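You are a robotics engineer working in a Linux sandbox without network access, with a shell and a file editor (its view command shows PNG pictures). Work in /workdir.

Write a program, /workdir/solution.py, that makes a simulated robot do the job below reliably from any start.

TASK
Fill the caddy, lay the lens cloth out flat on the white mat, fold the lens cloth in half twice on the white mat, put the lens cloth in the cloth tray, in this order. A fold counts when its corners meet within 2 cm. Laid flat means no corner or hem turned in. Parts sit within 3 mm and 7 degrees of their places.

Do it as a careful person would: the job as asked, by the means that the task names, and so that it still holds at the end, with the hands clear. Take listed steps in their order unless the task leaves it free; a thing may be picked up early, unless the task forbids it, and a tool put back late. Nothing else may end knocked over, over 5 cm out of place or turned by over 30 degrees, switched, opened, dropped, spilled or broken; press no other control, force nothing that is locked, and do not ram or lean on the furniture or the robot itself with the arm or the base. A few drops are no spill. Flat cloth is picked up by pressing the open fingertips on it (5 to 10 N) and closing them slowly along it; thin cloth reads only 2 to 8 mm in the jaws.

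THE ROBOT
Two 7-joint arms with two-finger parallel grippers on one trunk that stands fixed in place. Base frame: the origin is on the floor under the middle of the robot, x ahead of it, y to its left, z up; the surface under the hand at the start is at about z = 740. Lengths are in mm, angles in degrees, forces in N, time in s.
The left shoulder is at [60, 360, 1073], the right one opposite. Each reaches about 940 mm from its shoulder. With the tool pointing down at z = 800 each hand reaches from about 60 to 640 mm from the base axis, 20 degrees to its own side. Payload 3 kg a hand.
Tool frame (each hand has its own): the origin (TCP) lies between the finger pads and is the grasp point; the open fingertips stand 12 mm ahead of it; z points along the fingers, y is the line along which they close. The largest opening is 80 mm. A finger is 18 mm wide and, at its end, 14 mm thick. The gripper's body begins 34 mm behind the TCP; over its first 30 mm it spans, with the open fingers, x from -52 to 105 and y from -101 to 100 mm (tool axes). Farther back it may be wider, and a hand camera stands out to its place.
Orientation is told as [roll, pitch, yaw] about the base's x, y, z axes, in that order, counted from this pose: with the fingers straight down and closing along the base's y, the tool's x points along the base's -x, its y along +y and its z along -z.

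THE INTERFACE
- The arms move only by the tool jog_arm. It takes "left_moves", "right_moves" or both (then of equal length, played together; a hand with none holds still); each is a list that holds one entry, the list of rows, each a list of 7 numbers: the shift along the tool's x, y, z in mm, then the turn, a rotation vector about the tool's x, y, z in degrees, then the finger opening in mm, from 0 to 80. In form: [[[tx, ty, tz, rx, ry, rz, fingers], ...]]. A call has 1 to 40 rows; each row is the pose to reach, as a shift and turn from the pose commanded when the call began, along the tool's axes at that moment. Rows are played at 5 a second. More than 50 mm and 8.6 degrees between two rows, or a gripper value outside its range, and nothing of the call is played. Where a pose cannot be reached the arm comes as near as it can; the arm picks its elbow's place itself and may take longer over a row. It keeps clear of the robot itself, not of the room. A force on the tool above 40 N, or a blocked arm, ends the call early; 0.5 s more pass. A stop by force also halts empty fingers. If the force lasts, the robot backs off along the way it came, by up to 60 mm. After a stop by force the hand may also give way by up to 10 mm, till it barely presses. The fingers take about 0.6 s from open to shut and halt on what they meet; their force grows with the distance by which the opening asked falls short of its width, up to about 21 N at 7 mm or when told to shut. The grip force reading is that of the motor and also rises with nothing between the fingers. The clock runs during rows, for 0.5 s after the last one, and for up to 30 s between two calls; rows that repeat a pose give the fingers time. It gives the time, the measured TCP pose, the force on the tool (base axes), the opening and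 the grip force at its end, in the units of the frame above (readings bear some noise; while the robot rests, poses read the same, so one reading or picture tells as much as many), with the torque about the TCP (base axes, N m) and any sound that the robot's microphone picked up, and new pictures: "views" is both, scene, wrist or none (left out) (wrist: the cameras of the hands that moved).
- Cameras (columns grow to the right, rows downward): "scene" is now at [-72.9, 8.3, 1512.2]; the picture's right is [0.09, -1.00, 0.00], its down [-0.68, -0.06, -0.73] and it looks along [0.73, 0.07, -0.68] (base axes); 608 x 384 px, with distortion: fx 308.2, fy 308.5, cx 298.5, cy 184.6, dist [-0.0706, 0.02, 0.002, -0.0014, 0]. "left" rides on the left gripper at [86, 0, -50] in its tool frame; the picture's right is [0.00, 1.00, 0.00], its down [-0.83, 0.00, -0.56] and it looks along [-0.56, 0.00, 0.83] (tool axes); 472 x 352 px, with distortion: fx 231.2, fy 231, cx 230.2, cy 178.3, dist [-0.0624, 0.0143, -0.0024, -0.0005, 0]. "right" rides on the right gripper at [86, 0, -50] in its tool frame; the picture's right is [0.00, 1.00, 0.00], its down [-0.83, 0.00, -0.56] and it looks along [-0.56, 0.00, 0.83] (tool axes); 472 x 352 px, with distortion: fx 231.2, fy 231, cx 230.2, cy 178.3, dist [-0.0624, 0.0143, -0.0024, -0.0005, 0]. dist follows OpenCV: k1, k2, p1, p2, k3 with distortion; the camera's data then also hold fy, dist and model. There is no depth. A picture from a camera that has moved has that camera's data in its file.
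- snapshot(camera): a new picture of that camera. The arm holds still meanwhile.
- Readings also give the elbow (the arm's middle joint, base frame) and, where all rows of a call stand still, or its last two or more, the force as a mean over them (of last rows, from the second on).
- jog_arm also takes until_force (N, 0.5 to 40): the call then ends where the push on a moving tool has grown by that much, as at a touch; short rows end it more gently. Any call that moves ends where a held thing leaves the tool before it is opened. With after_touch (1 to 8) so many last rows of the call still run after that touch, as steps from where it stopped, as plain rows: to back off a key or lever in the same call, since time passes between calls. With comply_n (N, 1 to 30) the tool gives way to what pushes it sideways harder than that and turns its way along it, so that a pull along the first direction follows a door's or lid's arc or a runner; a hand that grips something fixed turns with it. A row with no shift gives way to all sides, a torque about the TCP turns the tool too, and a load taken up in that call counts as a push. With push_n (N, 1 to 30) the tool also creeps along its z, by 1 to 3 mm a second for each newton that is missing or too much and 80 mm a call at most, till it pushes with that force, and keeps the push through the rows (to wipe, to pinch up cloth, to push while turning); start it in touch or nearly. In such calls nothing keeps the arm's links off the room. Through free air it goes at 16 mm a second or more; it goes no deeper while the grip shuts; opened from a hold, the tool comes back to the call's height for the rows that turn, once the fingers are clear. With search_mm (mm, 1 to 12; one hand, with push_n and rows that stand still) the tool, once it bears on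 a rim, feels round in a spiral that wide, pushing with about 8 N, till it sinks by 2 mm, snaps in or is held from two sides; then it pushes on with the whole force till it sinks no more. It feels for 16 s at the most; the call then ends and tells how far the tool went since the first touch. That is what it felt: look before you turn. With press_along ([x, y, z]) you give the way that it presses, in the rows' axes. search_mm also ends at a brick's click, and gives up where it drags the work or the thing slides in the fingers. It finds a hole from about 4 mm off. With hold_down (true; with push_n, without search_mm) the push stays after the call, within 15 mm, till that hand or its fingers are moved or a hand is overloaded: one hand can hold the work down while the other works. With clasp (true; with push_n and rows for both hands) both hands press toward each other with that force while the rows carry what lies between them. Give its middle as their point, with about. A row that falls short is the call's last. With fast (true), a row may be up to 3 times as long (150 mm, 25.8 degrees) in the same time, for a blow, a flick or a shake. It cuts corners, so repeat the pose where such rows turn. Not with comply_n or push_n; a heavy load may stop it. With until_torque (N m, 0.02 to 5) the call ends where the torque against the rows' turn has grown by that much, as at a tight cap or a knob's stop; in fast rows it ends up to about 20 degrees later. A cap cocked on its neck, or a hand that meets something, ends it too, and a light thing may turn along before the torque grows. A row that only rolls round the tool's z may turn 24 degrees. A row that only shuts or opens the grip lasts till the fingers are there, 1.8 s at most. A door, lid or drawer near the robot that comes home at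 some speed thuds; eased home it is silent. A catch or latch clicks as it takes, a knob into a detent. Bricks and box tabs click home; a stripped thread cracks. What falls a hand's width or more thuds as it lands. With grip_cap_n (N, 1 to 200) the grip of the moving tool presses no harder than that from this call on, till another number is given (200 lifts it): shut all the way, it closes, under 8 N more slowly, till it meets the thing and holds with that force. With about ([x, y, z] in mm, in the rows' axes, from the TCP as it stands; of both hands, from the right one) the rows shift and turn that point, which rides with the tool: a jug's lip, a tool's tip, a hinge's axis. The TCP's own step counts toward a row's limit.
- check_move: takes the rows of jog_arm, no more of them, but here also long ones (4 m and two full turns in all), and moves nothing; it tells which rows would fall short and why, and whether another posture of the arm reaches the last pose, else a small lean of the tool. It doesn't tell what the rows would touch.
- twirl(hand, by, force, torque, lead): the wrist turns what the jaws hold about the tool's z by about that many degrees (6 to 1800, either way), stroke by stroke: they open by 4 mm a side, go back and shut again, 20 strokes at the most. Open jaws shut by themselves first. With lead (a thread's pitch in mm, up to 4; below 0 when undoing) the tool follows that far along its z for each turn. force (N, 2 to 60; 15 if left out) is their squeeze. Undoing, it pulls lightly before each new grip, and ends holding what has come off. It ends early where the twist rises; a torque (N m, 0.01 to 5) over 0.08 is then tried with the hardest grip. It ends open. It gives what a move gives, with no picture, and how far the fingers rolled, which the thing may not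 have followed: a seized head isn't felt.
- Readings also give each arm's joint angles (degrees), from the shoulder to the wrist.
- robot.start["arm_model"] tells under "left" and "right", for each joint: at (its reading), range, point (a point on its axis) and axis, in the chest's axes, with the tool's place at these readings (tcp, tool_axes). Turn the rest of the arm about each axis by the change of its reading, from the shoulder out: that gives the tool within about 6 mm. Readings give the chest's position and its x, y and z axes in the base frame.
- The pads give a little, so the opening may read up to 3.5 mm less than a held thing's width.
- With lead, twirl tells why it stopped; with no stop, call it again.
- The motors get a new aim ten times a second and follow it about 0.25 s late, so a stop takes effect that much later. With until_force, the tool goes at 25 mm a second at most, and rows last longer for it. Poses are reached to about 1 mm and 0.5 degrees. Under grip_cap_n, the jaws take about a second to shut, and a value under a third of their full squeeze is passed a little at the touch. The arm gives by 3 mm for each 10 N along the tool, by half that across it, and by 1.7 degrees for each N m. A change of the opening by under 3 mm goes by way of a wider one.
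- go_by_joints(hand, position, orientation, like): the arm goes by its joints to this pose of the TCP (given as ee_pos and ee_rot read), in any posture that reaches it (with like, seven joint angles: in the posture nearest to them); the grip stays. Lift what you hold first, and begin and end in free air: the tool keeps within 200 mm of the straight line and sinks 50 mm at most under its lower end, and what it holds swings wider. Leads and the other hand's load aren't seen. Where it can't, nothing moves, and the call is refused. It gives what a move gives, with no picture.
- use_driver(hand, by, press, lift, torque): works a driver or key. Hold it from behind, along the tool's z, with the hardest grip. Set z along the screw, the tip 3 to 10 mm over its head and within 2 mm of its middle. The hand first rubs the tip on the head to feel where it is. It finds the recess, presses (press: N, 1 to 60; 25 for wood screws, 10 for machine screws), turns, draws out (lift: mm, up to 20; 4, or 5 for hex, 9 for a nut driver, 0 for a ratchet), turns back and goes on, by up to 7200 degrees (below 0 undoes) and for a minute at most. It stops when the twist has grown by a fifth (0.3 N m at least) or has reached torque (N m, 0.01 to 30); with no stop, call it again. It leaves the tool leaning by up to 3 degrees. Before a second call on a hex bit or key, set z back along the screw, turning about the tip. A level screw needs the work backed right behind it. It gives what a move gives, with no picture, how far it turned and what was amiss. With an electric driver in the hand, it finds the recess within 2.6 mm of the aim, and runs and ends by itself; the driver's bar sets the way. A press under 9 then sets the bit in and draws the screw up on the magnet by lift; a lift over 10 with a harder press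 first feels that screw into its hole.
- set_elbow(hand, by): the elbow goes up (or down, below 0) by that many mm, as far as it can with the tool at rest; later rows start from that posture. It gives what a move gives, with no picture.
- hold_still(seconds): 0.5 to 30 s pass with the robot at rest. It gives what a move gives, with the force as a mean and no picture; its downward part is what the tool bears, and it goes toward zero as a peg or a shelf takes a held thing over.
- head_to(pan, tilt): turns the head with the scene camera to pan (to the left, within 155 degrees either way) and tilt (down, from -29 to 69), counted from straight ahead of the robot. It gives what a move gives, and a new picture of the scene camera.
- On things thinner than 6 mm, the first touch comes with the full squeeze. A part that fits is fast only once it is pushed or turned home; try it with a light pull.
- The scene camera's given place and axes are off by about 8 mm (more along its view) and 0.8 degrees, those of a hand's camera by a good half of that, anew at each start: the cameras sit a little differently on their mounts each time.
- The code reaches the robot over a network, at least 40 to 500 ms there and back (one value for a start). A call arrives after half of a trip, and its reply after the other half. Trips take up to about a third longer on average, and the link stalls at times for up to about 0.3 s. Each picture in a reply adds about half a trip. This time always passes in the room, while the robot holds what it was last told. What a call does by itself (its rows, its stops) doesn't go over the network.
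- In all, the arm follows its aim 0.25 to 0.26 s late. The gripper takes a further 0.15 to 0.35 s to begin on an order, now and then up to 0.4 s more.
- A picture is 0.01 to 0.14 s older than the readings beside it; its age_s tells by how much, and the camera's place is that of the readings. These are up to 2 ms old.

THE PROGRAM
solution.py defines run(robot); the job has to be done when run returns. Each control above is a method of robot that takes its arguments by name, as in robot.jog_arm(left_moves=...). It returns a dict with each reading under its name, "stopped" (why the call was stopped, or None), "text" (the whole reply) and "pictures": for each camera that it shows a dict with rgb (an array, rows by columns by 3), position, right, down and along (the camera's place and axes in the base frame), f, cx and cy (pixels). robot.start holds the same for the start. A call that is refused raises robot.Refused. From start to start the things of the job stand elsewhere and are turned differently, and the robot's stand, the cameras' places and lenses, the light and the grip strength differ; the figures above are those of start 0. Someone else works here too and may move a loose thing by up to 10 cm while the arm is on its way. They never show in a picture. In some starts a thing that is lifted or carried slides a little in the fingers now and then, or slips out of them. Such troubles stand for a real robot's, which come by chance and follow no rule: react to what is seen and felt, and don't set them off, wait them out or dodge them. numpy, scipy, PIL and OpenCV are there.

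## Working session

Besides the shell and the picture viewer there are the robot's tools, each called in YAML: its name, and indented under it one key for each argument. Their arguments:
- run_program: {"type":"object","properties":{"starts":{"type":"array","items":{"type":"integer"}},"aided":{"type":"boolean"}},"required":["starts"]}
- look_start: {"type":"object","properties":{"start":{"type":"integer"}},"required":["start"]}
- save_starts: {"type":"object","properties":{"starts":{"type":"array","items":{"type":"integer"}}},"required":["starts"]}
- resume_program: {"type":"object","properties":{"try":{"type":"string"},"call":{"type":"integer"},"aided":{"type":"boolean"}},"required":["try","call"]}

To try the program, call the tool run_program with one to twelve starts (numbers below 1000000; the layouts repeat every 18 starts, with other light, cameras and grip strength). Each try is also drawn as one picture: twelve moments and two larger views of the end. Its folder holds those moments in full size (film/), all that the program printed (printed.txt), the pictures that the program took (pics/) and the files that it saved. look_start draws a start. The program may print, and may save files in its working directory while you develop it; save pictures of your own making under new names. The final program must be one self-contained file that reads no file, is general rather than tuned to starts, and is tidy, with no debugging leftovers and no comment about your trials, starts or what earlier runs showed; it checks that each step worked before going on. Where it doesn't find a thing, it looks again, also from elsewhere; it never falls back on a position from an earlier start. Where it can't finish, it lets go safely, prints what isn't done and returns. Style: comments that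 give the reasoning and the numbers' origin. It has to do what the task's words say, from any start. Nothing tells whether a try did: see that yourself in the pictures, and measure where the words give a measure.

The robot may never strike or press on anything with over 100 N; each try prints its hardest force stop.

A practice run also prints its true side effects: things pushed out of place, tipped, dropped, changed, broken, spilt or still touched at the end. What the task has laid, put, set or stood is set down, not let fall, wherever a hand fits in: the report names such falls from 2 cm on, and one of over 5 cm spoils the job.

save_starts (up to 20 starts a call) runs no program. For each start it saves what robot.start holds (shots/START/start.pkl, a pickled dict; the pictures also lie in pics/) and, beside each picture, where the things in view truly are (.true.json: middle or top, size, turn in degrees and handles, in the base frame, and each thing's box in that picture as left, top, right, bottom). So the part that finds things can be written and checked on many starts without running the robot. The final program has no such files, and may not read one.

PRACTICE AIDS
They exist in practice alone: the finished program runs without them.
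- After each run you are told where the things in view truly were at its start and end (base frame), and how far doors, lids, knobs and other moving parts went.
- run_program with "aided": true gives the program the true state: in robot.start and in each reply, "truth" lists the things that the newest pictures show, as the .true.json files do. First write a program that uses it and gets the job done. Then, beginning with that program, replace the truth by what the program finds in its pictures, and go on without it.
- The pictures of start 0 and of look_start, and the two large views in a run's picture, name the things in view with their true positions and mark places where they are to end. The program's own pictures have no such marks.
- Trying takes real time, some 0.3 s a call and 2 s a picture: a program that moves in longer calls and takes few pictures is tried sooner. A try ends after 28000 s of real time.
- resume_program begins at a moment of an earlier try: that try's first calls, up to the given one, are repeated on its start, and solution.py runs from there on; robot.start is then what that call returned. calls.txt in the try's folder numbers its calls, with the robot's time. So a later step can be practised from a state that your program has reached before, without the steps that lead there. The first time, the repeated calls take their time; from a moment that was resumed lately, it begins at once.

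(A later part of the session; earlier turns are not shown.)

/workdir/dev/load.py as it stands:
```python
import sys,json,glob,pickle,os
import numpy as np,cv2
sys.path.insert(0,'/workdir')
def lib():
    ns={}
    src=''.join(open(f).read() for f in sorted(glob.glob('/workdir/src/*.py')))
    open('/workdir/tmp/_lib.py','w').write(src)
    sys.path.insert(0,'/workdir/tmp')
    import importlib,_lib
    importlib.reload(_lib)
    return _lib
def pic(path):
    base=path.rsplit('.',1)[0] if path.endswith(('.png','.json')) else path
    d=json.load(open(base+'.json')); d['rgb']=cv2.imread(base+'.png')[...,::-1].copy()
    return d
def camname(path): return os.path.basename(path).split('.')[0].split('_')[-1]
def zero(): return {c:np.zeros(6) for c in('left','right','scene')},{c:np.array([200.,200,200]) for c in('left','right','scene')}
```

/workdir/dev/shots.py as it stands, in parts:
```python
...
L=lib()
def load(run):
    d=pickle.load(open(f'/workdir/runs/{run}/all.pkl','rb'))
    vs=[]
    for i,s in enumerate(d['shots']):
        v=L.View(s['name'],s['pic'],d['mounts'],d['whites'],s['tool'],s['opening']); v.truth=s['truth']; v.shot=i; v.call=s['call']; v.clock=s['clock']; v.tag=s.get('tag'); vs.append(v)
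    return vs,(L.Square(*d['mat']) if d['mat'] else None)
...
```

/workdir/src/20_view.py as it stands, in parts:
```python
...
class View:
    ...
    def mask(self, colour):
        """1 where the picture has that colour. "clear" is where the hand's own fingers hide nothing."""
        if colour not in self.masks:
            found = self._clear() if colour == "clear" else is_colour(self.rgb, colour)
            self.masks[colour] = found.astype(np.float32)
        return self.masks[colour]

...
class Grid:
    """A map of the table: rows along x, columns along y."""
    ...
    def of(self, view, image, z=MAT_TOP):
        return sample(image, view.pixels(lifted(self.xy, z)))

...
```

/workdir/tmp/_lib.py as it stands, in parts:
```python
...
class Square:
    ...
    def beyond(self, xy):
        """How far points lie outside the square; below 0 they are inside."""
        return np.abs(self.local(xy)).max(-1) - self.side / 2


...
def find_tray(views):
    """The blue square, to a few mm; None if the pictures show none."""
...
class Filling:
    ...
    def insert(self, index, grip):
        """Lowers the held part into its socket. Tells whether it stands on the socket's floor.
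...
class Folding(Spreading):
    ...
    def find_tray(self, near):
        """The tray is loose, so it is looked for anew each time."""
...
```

View /workdir/tmp/a.png

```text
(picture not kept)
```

```bash
cd /workdir; sed -n 1,14p dev/shots.py; sed -n '10,24p;116,164p' src/20_view.py; cat > dev/t_tray.py <<'EOF'
import sys; sys.path.insert(0,'/workdir/dev')
from shots import *
for a in sys.argv[1:]:
    run,ids=a.split(':'); vs,_=load(run)
    for i in ids.split(','):
        v=vs[int(i)]; r=L.find_tray([v])
        if r is None: print(i,'none'); continue
        g=L.Grid(r.middle-150,r.middle+150,1.5)
        blue=L.ndimage.binary_opening(g.of(v,v.mask('blue')*v.mask('clear'),L.TRAY_RIM)>.5)
        print(i,r.middle,r.turn,cv2.minAreaRect(g.xy[blue&(r.beyond(g.xy)<20)].astype(np.float32)),r.beyond(v.place),L.TRAY_SIDE,L.TRAY_RIM)
EOF
python3 dev/t_tray.py 068_start16:2,3,4 067_start16:4
```

```text
import sys; sys.path.insert(0,'/workdir/dev')
from load import *
L=lib()
def load(run):
    d=pickle.load(open(f'/workdir/runs/{run}/all.pkl','rb'))
    vs=[]
    for i,s in enumerate(d['shots']):
        v=L.View(s['name'],s['pic'],d['mounts'],d['whites'],s['tool'],s['opening']); v.truth=s['truth']; v.shot=i; v.call=s['call']; v.clock=s['clock']; v.tag=s.get('tag'); vs.append(v)
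    return vs,(L.Square(*d['mat']) if d['mat'] else None)
def tr(v,name):
    for t in v.truth or []:
        if t['name']==name: return t
def img(v,scale=1,label=None):
    im=np.clip(v.raw,0,255).astype(np.uint8)[...,::-1].copy()
COLOURS = {
    "red": (3, 12, 0.45, 1, 0.15, 9), "orange": (29, 8, 0.55, 1, 0.2, 9), "yellow": (47, 9, 0.42, 1, 0.16, 9),
    "green": (136, 20, 0.27, 1, 0.14, 0.7), "blue": (218, 12, 0.42, 1, 0.22, 9), "dark": (0, 180, 0, 1, 0.01, 0.3),
    "white": (0, 180, 0, 0.14, 0.4, 9), "grey": (0, 180, 0, 0.11, 0.2, 9), "table": (138, 40, 0.12, 0.4, 0.2, 9),
}


def is_colour(rgb, name):
    hsv = cv2.cvtColor(np.ascontiguousarray(rgb, np.float32).reshape(-1, 1, 3), cv2.COLOR_RGB2HSV)
    hue, saturation, brightness = np.moveaxis(hsv.reshape(np.shape(rgb)), -1, 0)
    middle, tolerance, pale, rich, dim, bright = COLOURS[name]
    return ((abs(wrap(hue - middle)) <= tolerance) & (pale <= saturation) & (saturation <= rich)
            & (dim <= brightness) & (brightness <= bright))


class Grid:
    """A map of the table: rows along x, columns along y."""

    def __init__(self, low, high, cell):
        self.low, self.cell = np.array(low, float), cell
        self.xy = np.stack(np.meshgrid(np.arange(low[0], high[0], cell), np.arange(low[1], high[1], cell),
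                                       indexing="ij"), -1)

    def place(self, row_column):
        return self.low + np.asarray(row_column, float) * self.cell

    def value(self, image, xy):
        return sample(image, ((np.asarray(xy) - self.low) / self.cell)[..., ::-1])

    def of(self, view, image, z=MAT_TOP):
        return sample(image, view.pixels(lifted(self.xy, z)))

    def share(self, views, colour, z=MAT_TOP):
        """In what share of the pictures that show a place it has that colour; 0 where none shows it."""
        hits, shown = 0.0, 0.0
        for view in views:
            pixels = view.pixels(lifted(self.xy, z))
            hits += sample(view.mask(colour) * view.mask("clear"), pixels)
            shown += sample(view.mask("clear"), pixels)
        return hits / np.maximum(shown, 1)

    def mean_at(self, image, offsets):
        """For each place, the mean of the map at these offsets from it."""
        cells = np.round(np.asarray(offsets) / self.cell).astype(int)
        size = np.abs(cells).max()
        kernel = np.zeros((2 * size + 1,) * 2, np.float32)
        np.add.at(kernel, tuple((cells + size).T), 1 / len(cells))
        return cv2.filter2D(image.astype(np.float32), -1, kernel, borderType=cv2.BORDER_REPLICATE)

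    def peak(self, image):
        return float(image.max()), self.place(np.unravel_index(image.argmax(), image.shape))


def turned(points, degrees):
    """Points, flat or in space, turned about the vertical."""
    points = np.array(points, float)
    points[..., :2] = points[..., :2] @ np.array([heading(degrees), heading(degrees + 90)])
    return points


def spread(*spans):
    """All combinations of the steps; each span is (most, step) and runs from -most to most."""
    return np.array(list(itertools.product(*[np.arange(-most, most + step / 2, step) for most, step in spans])))

2 [ 848. -208.] -3.0 ((848.0, -207.25), (190.5, 192.0), 90.0) 77.36127709159993 190.0 760.0
3 [ 848. -208.] -3.0 ((848.0, -207.25), (190.5, 192.0), 90.0) 77.76020428342471 190.0 760.0
4 [ 848. -208.] -3.0 ((845.75, -206.5), (189.0, 196.5), 90.0) 185.24841792889833 190.0 760.0
4 [ 660. -208.] -43.0 ((656.5904541015625, -209.01876831054688), (190.97438049316406, 192.0897216796875), 51.7098388671875) 58.80114464963742 190.0 760.0
```

```bash
cd /workdir && ls src dev && wc -l src/*.py && cat src/30_mat.py
```

```text
dev:
cadlog.py
cl.py
crop.py
dbg.py
e1.py
e2.py
e3.py
e4.py
explib.py
last.sh
lg.sh
load.py
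log.py
mk.sh
mont.py
r16.py
restore.py
rs.py
shots.py
t_box.py
t_cal.py
t_cal2.py
t_col.py
t_fit.py
t_fit2.py
t_geo.py
t_geo2.py
t_lie.py
t_parts.py
t_plan.py
t_slip.py
t_sw.py
t_tray.py
tab.py
v.py
x1.py
x10.py
x11.py
x12.py
x13.py
x14.py
x15.py
x16.py
x17.py
x18.py
x19.py
x2.py
x3.py
x4.py
x5.py
x6.py
x7.py
x8.py
x9.py
xs.py
y1.py
y10.py
y10lib.py
y11.py
y12.py
y13.py
y14.py
y15.py
y2.py
y3.py
y4.py
y5.py
y6.py
y7.py
y8.py
y9.py

src:
00_head.py
10_arms.py
20_view.py
30_mat.py
40_parts.py
50_bench.py
60_caddy.py
70_sheet.py
80_cloth.py
85_fold.py
99_main.py
    42 src/00_head.py
   210 src/10_arms.py
   164 src/20_view.py
   143 src/30_mat.py
   289 src/40_parts.py
    66 src/50_bench.py
   471 src/60_caddy.py
   108 src/70_sheet.py
   360 src/80_cloth.py
   239 src/85_fold.py
    12 src/99_main.py
  2104 total

# ------------------------------------------------------------------ the mat, the cameras and the tray

MAT_SIDE = 340.0        # as measured in the hand cameras' pictures; calibrate() fits it anew


class Square:
    """A square on the table: its middle, the turn of its sides and their length."""

    def __init__(self, middle, turn, side):
        self.middle, self.turn, self.side = np.array(middle[:2], float), float(turn), float(side)

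    def at(self, ahead, left):
        return self.middle + np.multiply.outer(ahead, heading(self.turn)) + np.multiply.outer(
            left, heading(self.turn + 90))

    def local(self, xy):
        return (np.asarray(xy)[..., :2] - self.middle) @ np.array([heading(self.turn), heading(self.turn + 90)]).T

    def beyond(self, xy):
        """How far points lie outside the square; below 0 they are inside."""
        return np.abs(self.local(xy)).max(-1) - self.side / 2


def find_mat(views):
    """The bright square with green table all round it, roughly; None if the pictures show none."""
    grid = Grid((350, -900), (1150, 900), 5.0)
    shown = sum(grid.of(v, v.mask("clear")) for v in views)
    # Red tells the mat from the table whatever the cast is: the table has under half of the mat's red.
    red = sum(grid.of(v, np.log(v.raw[..., 0] + 10) * v.mask("clear")) for v in views) / np.maximum(shown, 1)
    along = np.arange(-150, 151, 15)
    red[shown < 0.9] = np.median(red[shown >= 0.9])
    best = (0.25, None)
    for turn in range(-45, 45, 5):
        steps = []
        for out in heading(turn + 90 * np.arange(4)).T:
            edge = out * MAT_SIDE / 2 + np.outer(along, left_of(out))
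            steps.append(grid.mean_at(red, edge - 14 * out) - grid.mean_at(red, edge + 14 * out))
        score, middle = grid.peak((np.min(steps, 0) + np.mean(steps, 0)) / 2 * (shown > 0.9))
        if score > best[0]:
            best = (score, Square(middle, turn, MAT_SIDE))
    return best[1]


def mat_white(views, mat):
    """The colour of the bare mat: the bright half of what the pictures show of it."""
    spots = mat.at(*np.meshgrid(*[np.linspace(-140, 140, 15)] * 2)).reshape(-1, 2)
    colours = np.concatenate([sample(v.raw, v.pixels(lifted(spots, MAT_TOP))) for v in views])
    colours = colours[colours.min(1) > 0]
    return np.median(colours[colours.min(1) >= np.median(colours.min(1))], 0)


def mat_edge_points(view, mat, reach):
    """Where the picture goes from mat to table, sought within reach of the mat's supposed edges.
    Gives (side, pixel, mm per pixel, height of the edge) for each find."""
    found, rgb = [], view.rgb
    for side in range(4):
        out = heading(mat.turn + 90 * side)
        edge = mat.middle + out * mat.side / 2
        # Seen from outside, the mat's thin flank shows as part of it.
        z = MAT_TOP - 1.0 * ((view.place[:2] - edge) @ out > 0)
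        for along in np.linspace(-0.47, 0.47, 32) * mat.side:
            spot = edge + along * left_of(out)
            ends = view.pixels(lifted([spot, spot + out], z))
            if not view.inside(ends, 2).all():
                continue
            scale = 1 / dist(*ends)
            # Four samples a pixel; the step from mat to table is spread over 2.5 pixels either way.
            span, across = 10, np.arange(-reach - 3 * scale, reach + 3 * scale, scale / 4)
            pixels = view.pixels(lifted(spot + np.outer(across, out), z))
            colours = sample(rgb, pixels)
            fall = -np.gradient(ndimage.gaussian_filter1d(colours[:, 0], 2))
            peak = int(np.argmax(fall))
            if not view.inside(pixels).all() or not span <= peak < len(across) - span:
                continue
            inner, outer = colours[peak - span], colours[peak + span]
            if inner.min() > 0.65 and is_colour(outer, "table") and outer[0] < 0.7 * inner[0]:
                weights = np.maximum(fall[peak - span:peak + span + 1] - 0.2 * fall[peak], 0)
                found.append((side, weights @ pixels[peak - span:peak + span + 1] / weights.sum(), scale, z))
    return found


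def calibrate(views, rough):
    """Fits the mat and the cameras' places on their mounts so that all pictures agree about the mat's edges.

    A hand camera's error turns with the hand while the mat stays, so pictures at different yaw tell them apart.
    rough[name] is where that camera seems to show the mat. Gives the mat, or None if the fit is poor.
    """
    mounts, names = views[0].mounts, sorted({v.name for v in views})
    # The task's figures for how far the cameras are off, as the prior.
    doubt = np.concatenate([[10, 10, 14, 0.8, 0.8, 0.8] if n == "scene" else [5, 5, 7, 0.5, 0.5, 0.5] for n in names])

    def apply(x):
        for i, name in enumerate(names):
            mounts[name] = x[4 + 6 * i:10 + 6 * i]
        return Square(x[:2], x[2], x[3])

    def misfit(x, finds):
        square, errors = apply(x), []
        for view, (sides, pixels, scales, heights) in finds:
            offsets = view.on_plane(pixels, heights[:, None])[:, :2] - square.middle
            errors.append((np.sum(offsets * heading(square.turn + 90 * sides).T, 1) - square.side / 2) / scales)
        return np.concatenate(errors + [0.3 * x[4:] / doubt, [0.1 * (x[3] - MAT_SIDE)]])

    x = np.concatenate([[*rough["left"].middle, rough["left"].turn, MAT_SIDE], np.zeros(len(doubt))])
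    for reach in (25, 12, 6, 4):
        mat = apply(x)
        finds = [(v, mat_edge_points(v, rough[v.name] if reach > 20 else mat, reach)) for v in views]
        finds = [(v, [np.array(column) for column in zip(*f)]) for v, f in finds if len(f) > 8]
        if len(finds) < len(views) - 1:
            break
        fit = least_squares(misfit, x, args=(finds,), loss="soft_l1", f_scale=0.3, x_scale="jac", max_nfev=40)
        x = fit.x
    else:
        # Good fits leave a tenth of a pixel, and no camera much farther off than the task says.
        if np.median(np.abs(fit.fun)) < 0.4 and np.all(np.abs(x[4:]) < 4 * doubt):
            return apply(x)
    apply(0 * x)
    return None


TRAY_SIDE, TRAY_FLOOR, TRAY_RIM = 190.0, TABLE + 4.0, TABLE + 20.0      # as measured in the pictures


def find_tray(views):
    """The blue square, to a few mm; None if the pictures show none."""
    grid = Grid((500, -800), (1150, 800), 4.0)
    blue = grid.share(views, "blue", TRAY_RIM - 6)
    edge = np.concatenate([turned(np.c_[np.ones(17), np.linspace(-0.8, 0.8, 17)], a) for a in range(0, 360, 90)])
    fits = [(*grid.peak(grid.mean_at(blue, turned(edge * (TRAY_SIDE / 2 - 6), a))
                        - grid.mean_at(blue, turned(edge * (TRAY_SIDE / 2 + 12), a))), a) for a in range(-45, 45, 2)]
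    score, middle, turn = max(fits, key=lambda f: f[0])
    return Square(middle, turn, TRAY_SIDE) if score > 0.45 else None


def fit_tray(view, rough):
    """The rim's outline, to a mm or two; None unless the picture shows it whole and from above."""
    grid = Grid(rough.middle - 150, rough.middle + 150, 1.5)
    blue = ndimage.binary_opening(grid.of(view, view.mask("blue") * view.mask("clear"), TRAY_RIM) > 0.5)
    middle, size, turn = cv2.minAreaRect(grid.xy[blue & (rough.beyond(grid.xy) < 20)].astype(np.float32))
    whole = np.all(abs(np.array(size) - TRAY_SIDE) < 9) and rough.beyond(view.place) < 25
    return Square(middle, wrap(turn, 90), TRAY_SIDE) if whole else None
```

```bash
cd /workdir && cat src/85_fold.py
```

```text
class Folding(Spreading):
    """Folds the flat cloth twice and puts it in the tray.

    For a fold both hands pinch the middle line and lift it, so that the halves hang side by side and their ends meet
    by their own weight. Then they are laid down together.
    """

    # For laying halves 140 long: how far the fingertips are short of their goal, how high, and how far they trail
    # the hand. Trailing fingers hold the crease as it is going to lie, which keeps the layers in line.
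    LAYING = ((180, 156, 22), (180, 124, 22), (120, 91, 22), (25, 31, 8), (0, 8, 0))
    CREASE = 24.0       # the crease comes to lie this far beyond the fingertips

    def __init__(self, bench):
        super().__init__(bench)
        self.tray_hand = "right" if bench.tray.middle[1] < self.mat.middle[1] else "left"
        self.home = None                            # where the tray belongs, while it stands beside the mat
        self.wall = -90 * SIDE[self.tray_hand]      # about the way that its wall on the mat's side faces

    def run(self):
        """Goes on from how the cloth is seen to lie. A step that has spoilt it leads back to spreading."""
        stages = ((None, self.spread), (self.is_flat, self.fold_first), (self.is_halved, self.fold_second),
                  (self.is_quartered, self.stow), (self.is_stowed, None))
        stage, near = 0, Shape(self.bench.first_views[0])
        near = near.middle if near.found else self.place
        for _ in range(40):
            try:
                shape = self.find(near)
                near = shape.middle
                stage = next((s for s in (stage + 1, stage) if s and stages[s][0](shape)), 0)
                if stages[stage][1] is None:
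                    return self.return_tray()
                near = stages[stage][1](shape)
            except Mishap:
                near = self.place if self.holding else near
                self.put_down()
        raise Trouble("the cloth would not lie as it should")

    def on_mat(self, shape):
        return self.mat.beyond(shape.rim).max() < 1

    def is_flat(self, shape):
        return (self.on_mat(shape) and shape.is_oblong(272, 292, 0.94) and shape.blunt() < 22
                and abs(shape.turn - self.mat.turn) < 8 and shape.middle[0] < self.place[0] + 20)

    def is_halved(self, shape):
        return self.on_mat(shape) and shape.is_oblong((130, 268), (154, 292), 0.9) and abs(shape.turn) < 12

    def is_quartered(self, shape):
        return self.on_mat(shape) and shape.is_oblong(130, 158, 0.85) and abs(shape.turn) < 20

    def is_stowed(self, shape):
        return self.bench.tray.beyond(shape.rim).max() < 8 and shape.is_oblong(120, 172, 0.78)

    # ---- folding

    def laying(self, takes, middle, turn, end, way):
        """The stations from the pinch at middle to the end of the laying; the cloth is set square on the way."""
        pivot = lifted(middle, CLOTH_TOP)
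        return [{h: shifted(tipped(spun(p, middle, self.mat.turn - turn), pivot, way, trail),
                            *(end - middle - back * way), height) for h, p in takes.items()}
                for back, height, trail in self.LAYING]

    def lay_ridge(self, stations, way):
        """Lifts the pinched line and lays it. The hands move on as they open, which tips the crease over flat."""
        self.lift(HANDS, 50, step=15)
        self.together({h: shifted(self.arms.aim[h], z=115) for h in HANDS}, step=20, rest=2)
        self.together(stations[0], step=25, turn=4, rest=3)
        self.together(*stations[1:], step=20, turn=4, rest=1)
        self.holding = set()
        steps = ((0, 10), (0, 20), (8, 30), (18, 40), (28, 50), (38, 50), (45, 50), (45, 50))
        self.arms.play({h: [(shifted(p, *(on * way)), opening) for on, opening in steps] for h, p in stations[-1].items()})
        self.lift(HANDS, 100, step=30)

    def fold_first(self, shape):
        """Folds along the line across the table, by a pinch 22 inside either side hem."""
        spans = {h: shape.span(heading(shape.turn), SIDE[h] * (shape.size[1] / 2 - 22)) for h in HANDS}
        middle = shape.at(np.mean(list(spans.values())), 0)
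        ends = shape.span(heading(shape.turn + 90))
        takes = {h: self.touching(h, middle + (hem - 22 * SIDE[h]) * heading(shape.turn + 90), [shape.turn - 90 * SIDE[h]])
                 for h, hem in zip(("right", "left"), ends)}
        self.pinch(takes, opening=62)
        # The crease goes 12 inside the mat's near edge, for the far hand's reach in the second fold.
        way = -heading(self.mat.turn)
        end = np.array([self.mat.middle[0] - self.mat.side / 2 + 12 + self.CREASE, self.place[1]])
        self.lay_ridge(self.laying(takes, middle, shape.turn, end, way), way)
        return end + [CLOTH_SIDE / 4 - self.CREASE, 0]

    def fold_second(self, shape):
        """Folds the strip along the line ahead, with both layers in each hand.

        Fingertips move only the layer that they touch. So one hand pinches on the very crease, where the layers are
        one. At the other end the upper hem is first slid back, and the fingertips then come down on both hems.
        """
        arms, far, near = self.arms, self.near_hand, OTHER[self.near_hand]
        ahead, left = heading(shape.turn), heading(shape.turn + 90)
        way = heading(self.mat.turn + 90) * SIDE[self.tray_hand]        # the crease is to face the tray
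        aside = shape.span(left).mean()
        middle, (crease, hem) = shape.at(0, aside), shape.span(ahead, aside)
        # The half that comes to lie below goes the long way round the bend at the fingertips, the more so where the
        # first crease makes the cloth thick. The pinches are set back by half of what it loses.
        near_line, far_line = middle - 6 * way, middle - 3 * way

        # The near hand leans back by 38, camera up, to leave room for the other's palm.
        def near_at(x):
            return on_edge(near_line + x * ahead, CLOTH_TOP, shape.turn - 180 * SIDE[near], 38 * ahead)

        def far_at(x, lean):
            return on_edge(far_line + x * ahead, CLOTH_TOP, shape.turn - 180 * SIDE[far], -lean * ahead)

        takes = {near: near_at(crease + 4), far: far_at(hem - 7, 14)}
        self.come_down({near: takes[near], far: far_at(hem + 9, 1)}, 62, short=5)
        arms.play({near: [(arms.aim[near], 62)] * 6}, push_n=7.5, press_along=(-axes(takes[near])[2]).tolist())
        slide = [(9, 1)] * 6 + [(5, 1), (1, 1), (-3, 1), (-7, 1), (-7, 1), (-7, 4), (-7, 7), (-7, 10)] + [(-7, 14)] * 3
        offset = arms.aim[far] - far_at(hem + 9, 1)
        self.check(arms.play({far: [(far_at(hem + x, lean) + offset, 62) for x, lean in slide]}, push_n=6))
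        # Thin cloth gliding into the jaws can read as a thing that has left them, which ends the call.
        if not arms.play({h: [(arms.aim[h], w) for w in [*range(58, 0, -4), 0, 0, 0]] for h in HANDS}):
            arms.grip({h: 0 for h in HANDS}, rows=2)
        self.holding = set(HANDS)
        self.check()
        # Ending 15 past the mat's middle, the hems touch down just on the mat.
        for on in sorted(range(-35, 130, 10), key=lambda on: abs(on - 15)):
            end = np.array([middle[0], self.mat.middle[1]]) + on * way
            stations = self.laying(takes, middle, shape.turn, end, way)
            if all(self.fits(h, p) and self.fits(h, shifted(p, *(45 * way))) for s in stations for h, p in s.items()):
                break
        self.lay_ridge(stations, way)
        return end + (self.CREASE - CLOTH_SIDE / 4) * way

    # ---- to the tray

    TRAIL = 100.0       # the towed cloth turns like a trailer whose axle is this far behind the grip
    BITE = 10.0         # the fingers close this far behind the corner's tip

    def stow(self, shape):
        """Draws the cloth low over the table into the tray, by the corner where both creases meet. All layers are one
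        there; any other grip shifts them, and hanging from one hand the cloth would lose its shape.

        That corner ends up at the tray's far side, which is out of reach where the tray stands. So the tray is first
        slid up beside the mat, with its diagonal along the way that the cloth comes.
        """
        hand = self.tray_hand
        if self.home is None:
            self.home = self.find_tray(self.bench.tray.middle)
            # 8 clear of the mat, and whole on the table.
            station = self.mat.middle + [-80, SIDE[hand] * ((self.mat.side + TRAY_SIDE * 2 ** 0.5) / 2 + 8)]
            self.slide_tray(station, azimuth(self.closed_corner(shape)[0] - station) + 45 * SIDE[hand])
            return shape.middle
        tray = self.bench.tray
        grip, facing = self.closed_corner(shape)
        self.come_down({hand: on_edge(grip, MAT_TOP + 3, facing - 180 * SIDE[hand], (0, 0))}, 76, short=0)
        # Without pressing: the fingers push both creases inward, and the corner rises between them.
        self.arms.play({hand: [(self.arms.aim[hand], w) for w in [*range(72, 0, -4), 0, 0, 0]]})
        self.holding.add(hand)
        self.check()
        entry = tray.turn + 45 + 90 * round((azimuth(tray.middle - grip) - tray.turn - 45) / 90)
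        end = tray.middle + (dist(grip, shape.middle) + 3) * heading(entry)
        self.carry({hand: self.towing(grip, facing, end, entry)}, step=20, turn=6, rest=1)
        self.holding = set()
        self.arms.play({hand: [(self.arms.aim[hand], w) for w in (8, 16, 24, 32, 40, 40)]})
        self.lift([hand], 80)
        return tray.middle

    def closed_corner(self, shape):
        """Where to grip it, and the way that it points."""
        facing = shape.turn + 135 * SIDE[self.tray_hand]
        out = heading(facing)
        along = shape.rim @ out
        tip = shape.rim[along > along.max() - 8].mean(0)
        return tip + (along.max() - tip @ out - self.BITE) * out, facing

    def towing(self, grip, facing, end, entry):
        """Poses along a curve. The hand turns just as the cloth does: a twist would fan the layers out."""
        t = np.linspace(0, 1, 60)[:, None]
        points = grip, grip + 20 * heading(facing), end - 0.6 * dist(grip, end) * heading(entry), end
        curve = sum(k * (1 - t) ** (3 - i) * t ** i * p for i, (k, p) in enumerate(zip((1, 3, 3, 1), points)))
        gone = np.r_[0, np.cumsum(np.linalg.norm(np.diff(curve, axis=0), axis=1))]
        way, axle = [], grip - self.TRAIL * heading(facing)
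        for s in np.linspace(0, gone[-1], int(gone[-1] / 14) + 2)[1:]:
            xy = np.array([np.interp(s, gone, c) for c in curve.T])
            axle = xy - self.TRAIL * unit(xy - axle)
            # The corner passes 25 over the rim, and comes down once the cloth's middle is in.
            z = np.interp(gone[-1] - s, (0, 10, 70, 230, 290), TRAY_RIM + np.array([-10, -6, 25, 25, 0]))
            yaw = facing + wrap(azimuth(xy - axle) - facing) - 180 * SIDE[self.tray_hand]
            way.append(on_edge(xy, min(z, MAT_TOP + 6 + s / 2), yaw, (0, 0)))
        return way

    def find_tray(self, near):
        """The tray is loose, so it is looked for anew each time."""
        for offset in ((0, 0), (-100, 120), (-100, -120)):
            xy = near + offset
            for _ in range(2):
                view = self.view_from_above(self.tray_hand, xy)
                rough = find_tray([view])
                if rough is None:
                    break
                xy, tray = rough.middle, fit_tray(view, rough)
                if tray is not None:
                    self.bench.tray = tray
                    return tray
        raise Trouble("the cloth tray was not found")

    def slide_tray(self, middle, facing):
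        """Slides the tray by its wall on the mat's side, till that wall faces this way."""
        arms, hand, side = self.arms, self.tray_hand, SIDE[self.tray_hand]
        for _ in range(3):
            tray = self.bench.tray
            now = self.wall + wrap(tray.turn - self.wall, 90)
            if dist(tray.middle, middle) < 15 and abs(now - facing) < 6:
                return

            # Near the wall's end, for the reach, and high enough to clear a cloth on the floor.
            def holds(at, facing, lean):
                along = facing - 90 * side
                xy = at + (TRAY_SIDE / 2 - 1.5) * heading(facing) + 40 * heading(along)
                return on_edge(xy, TRAY_RIM - 10, along, -lean * heading(along))

            lean = next((lean for lean in range(0, 39, 2) if all(spare_reach(hand, holds(*place, lean)) > 8
                                                                 for place in ((tray.middle, now), (middle, facing)))), None)
            if lean is None:
                raise Trouble("the cloth tray is out of reach")
            self.come_down({hand: holds(tray.middle, now, lean)}, 20, short=0)
            arms.grip({hand: 0})
            if arms.width(hand) >= self.EMPTY:
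                arms.go(hand, *[shifted(holds(tray.middle + share * (middle - tray.middle), now + share * (facing - now),
                                              lean), z=1) for share in np.linspace(0, 1, 12)], step=20, turn=5, rest=1)
                self.wall = facing
            arms.grip({hand: 16}, rows=2)
            self.lift([hand], 60)
            self.find_tray(middle)
        raise Trouble("the cloth tray would not slide")

    def return_tray(self):
        if self.home is not None:
            side = SIDE[self.tray_hand]
            self.slide_tray(self.home.middle, wrap(self.home.turn, 90) - 90 * side)
            self.home = None
```

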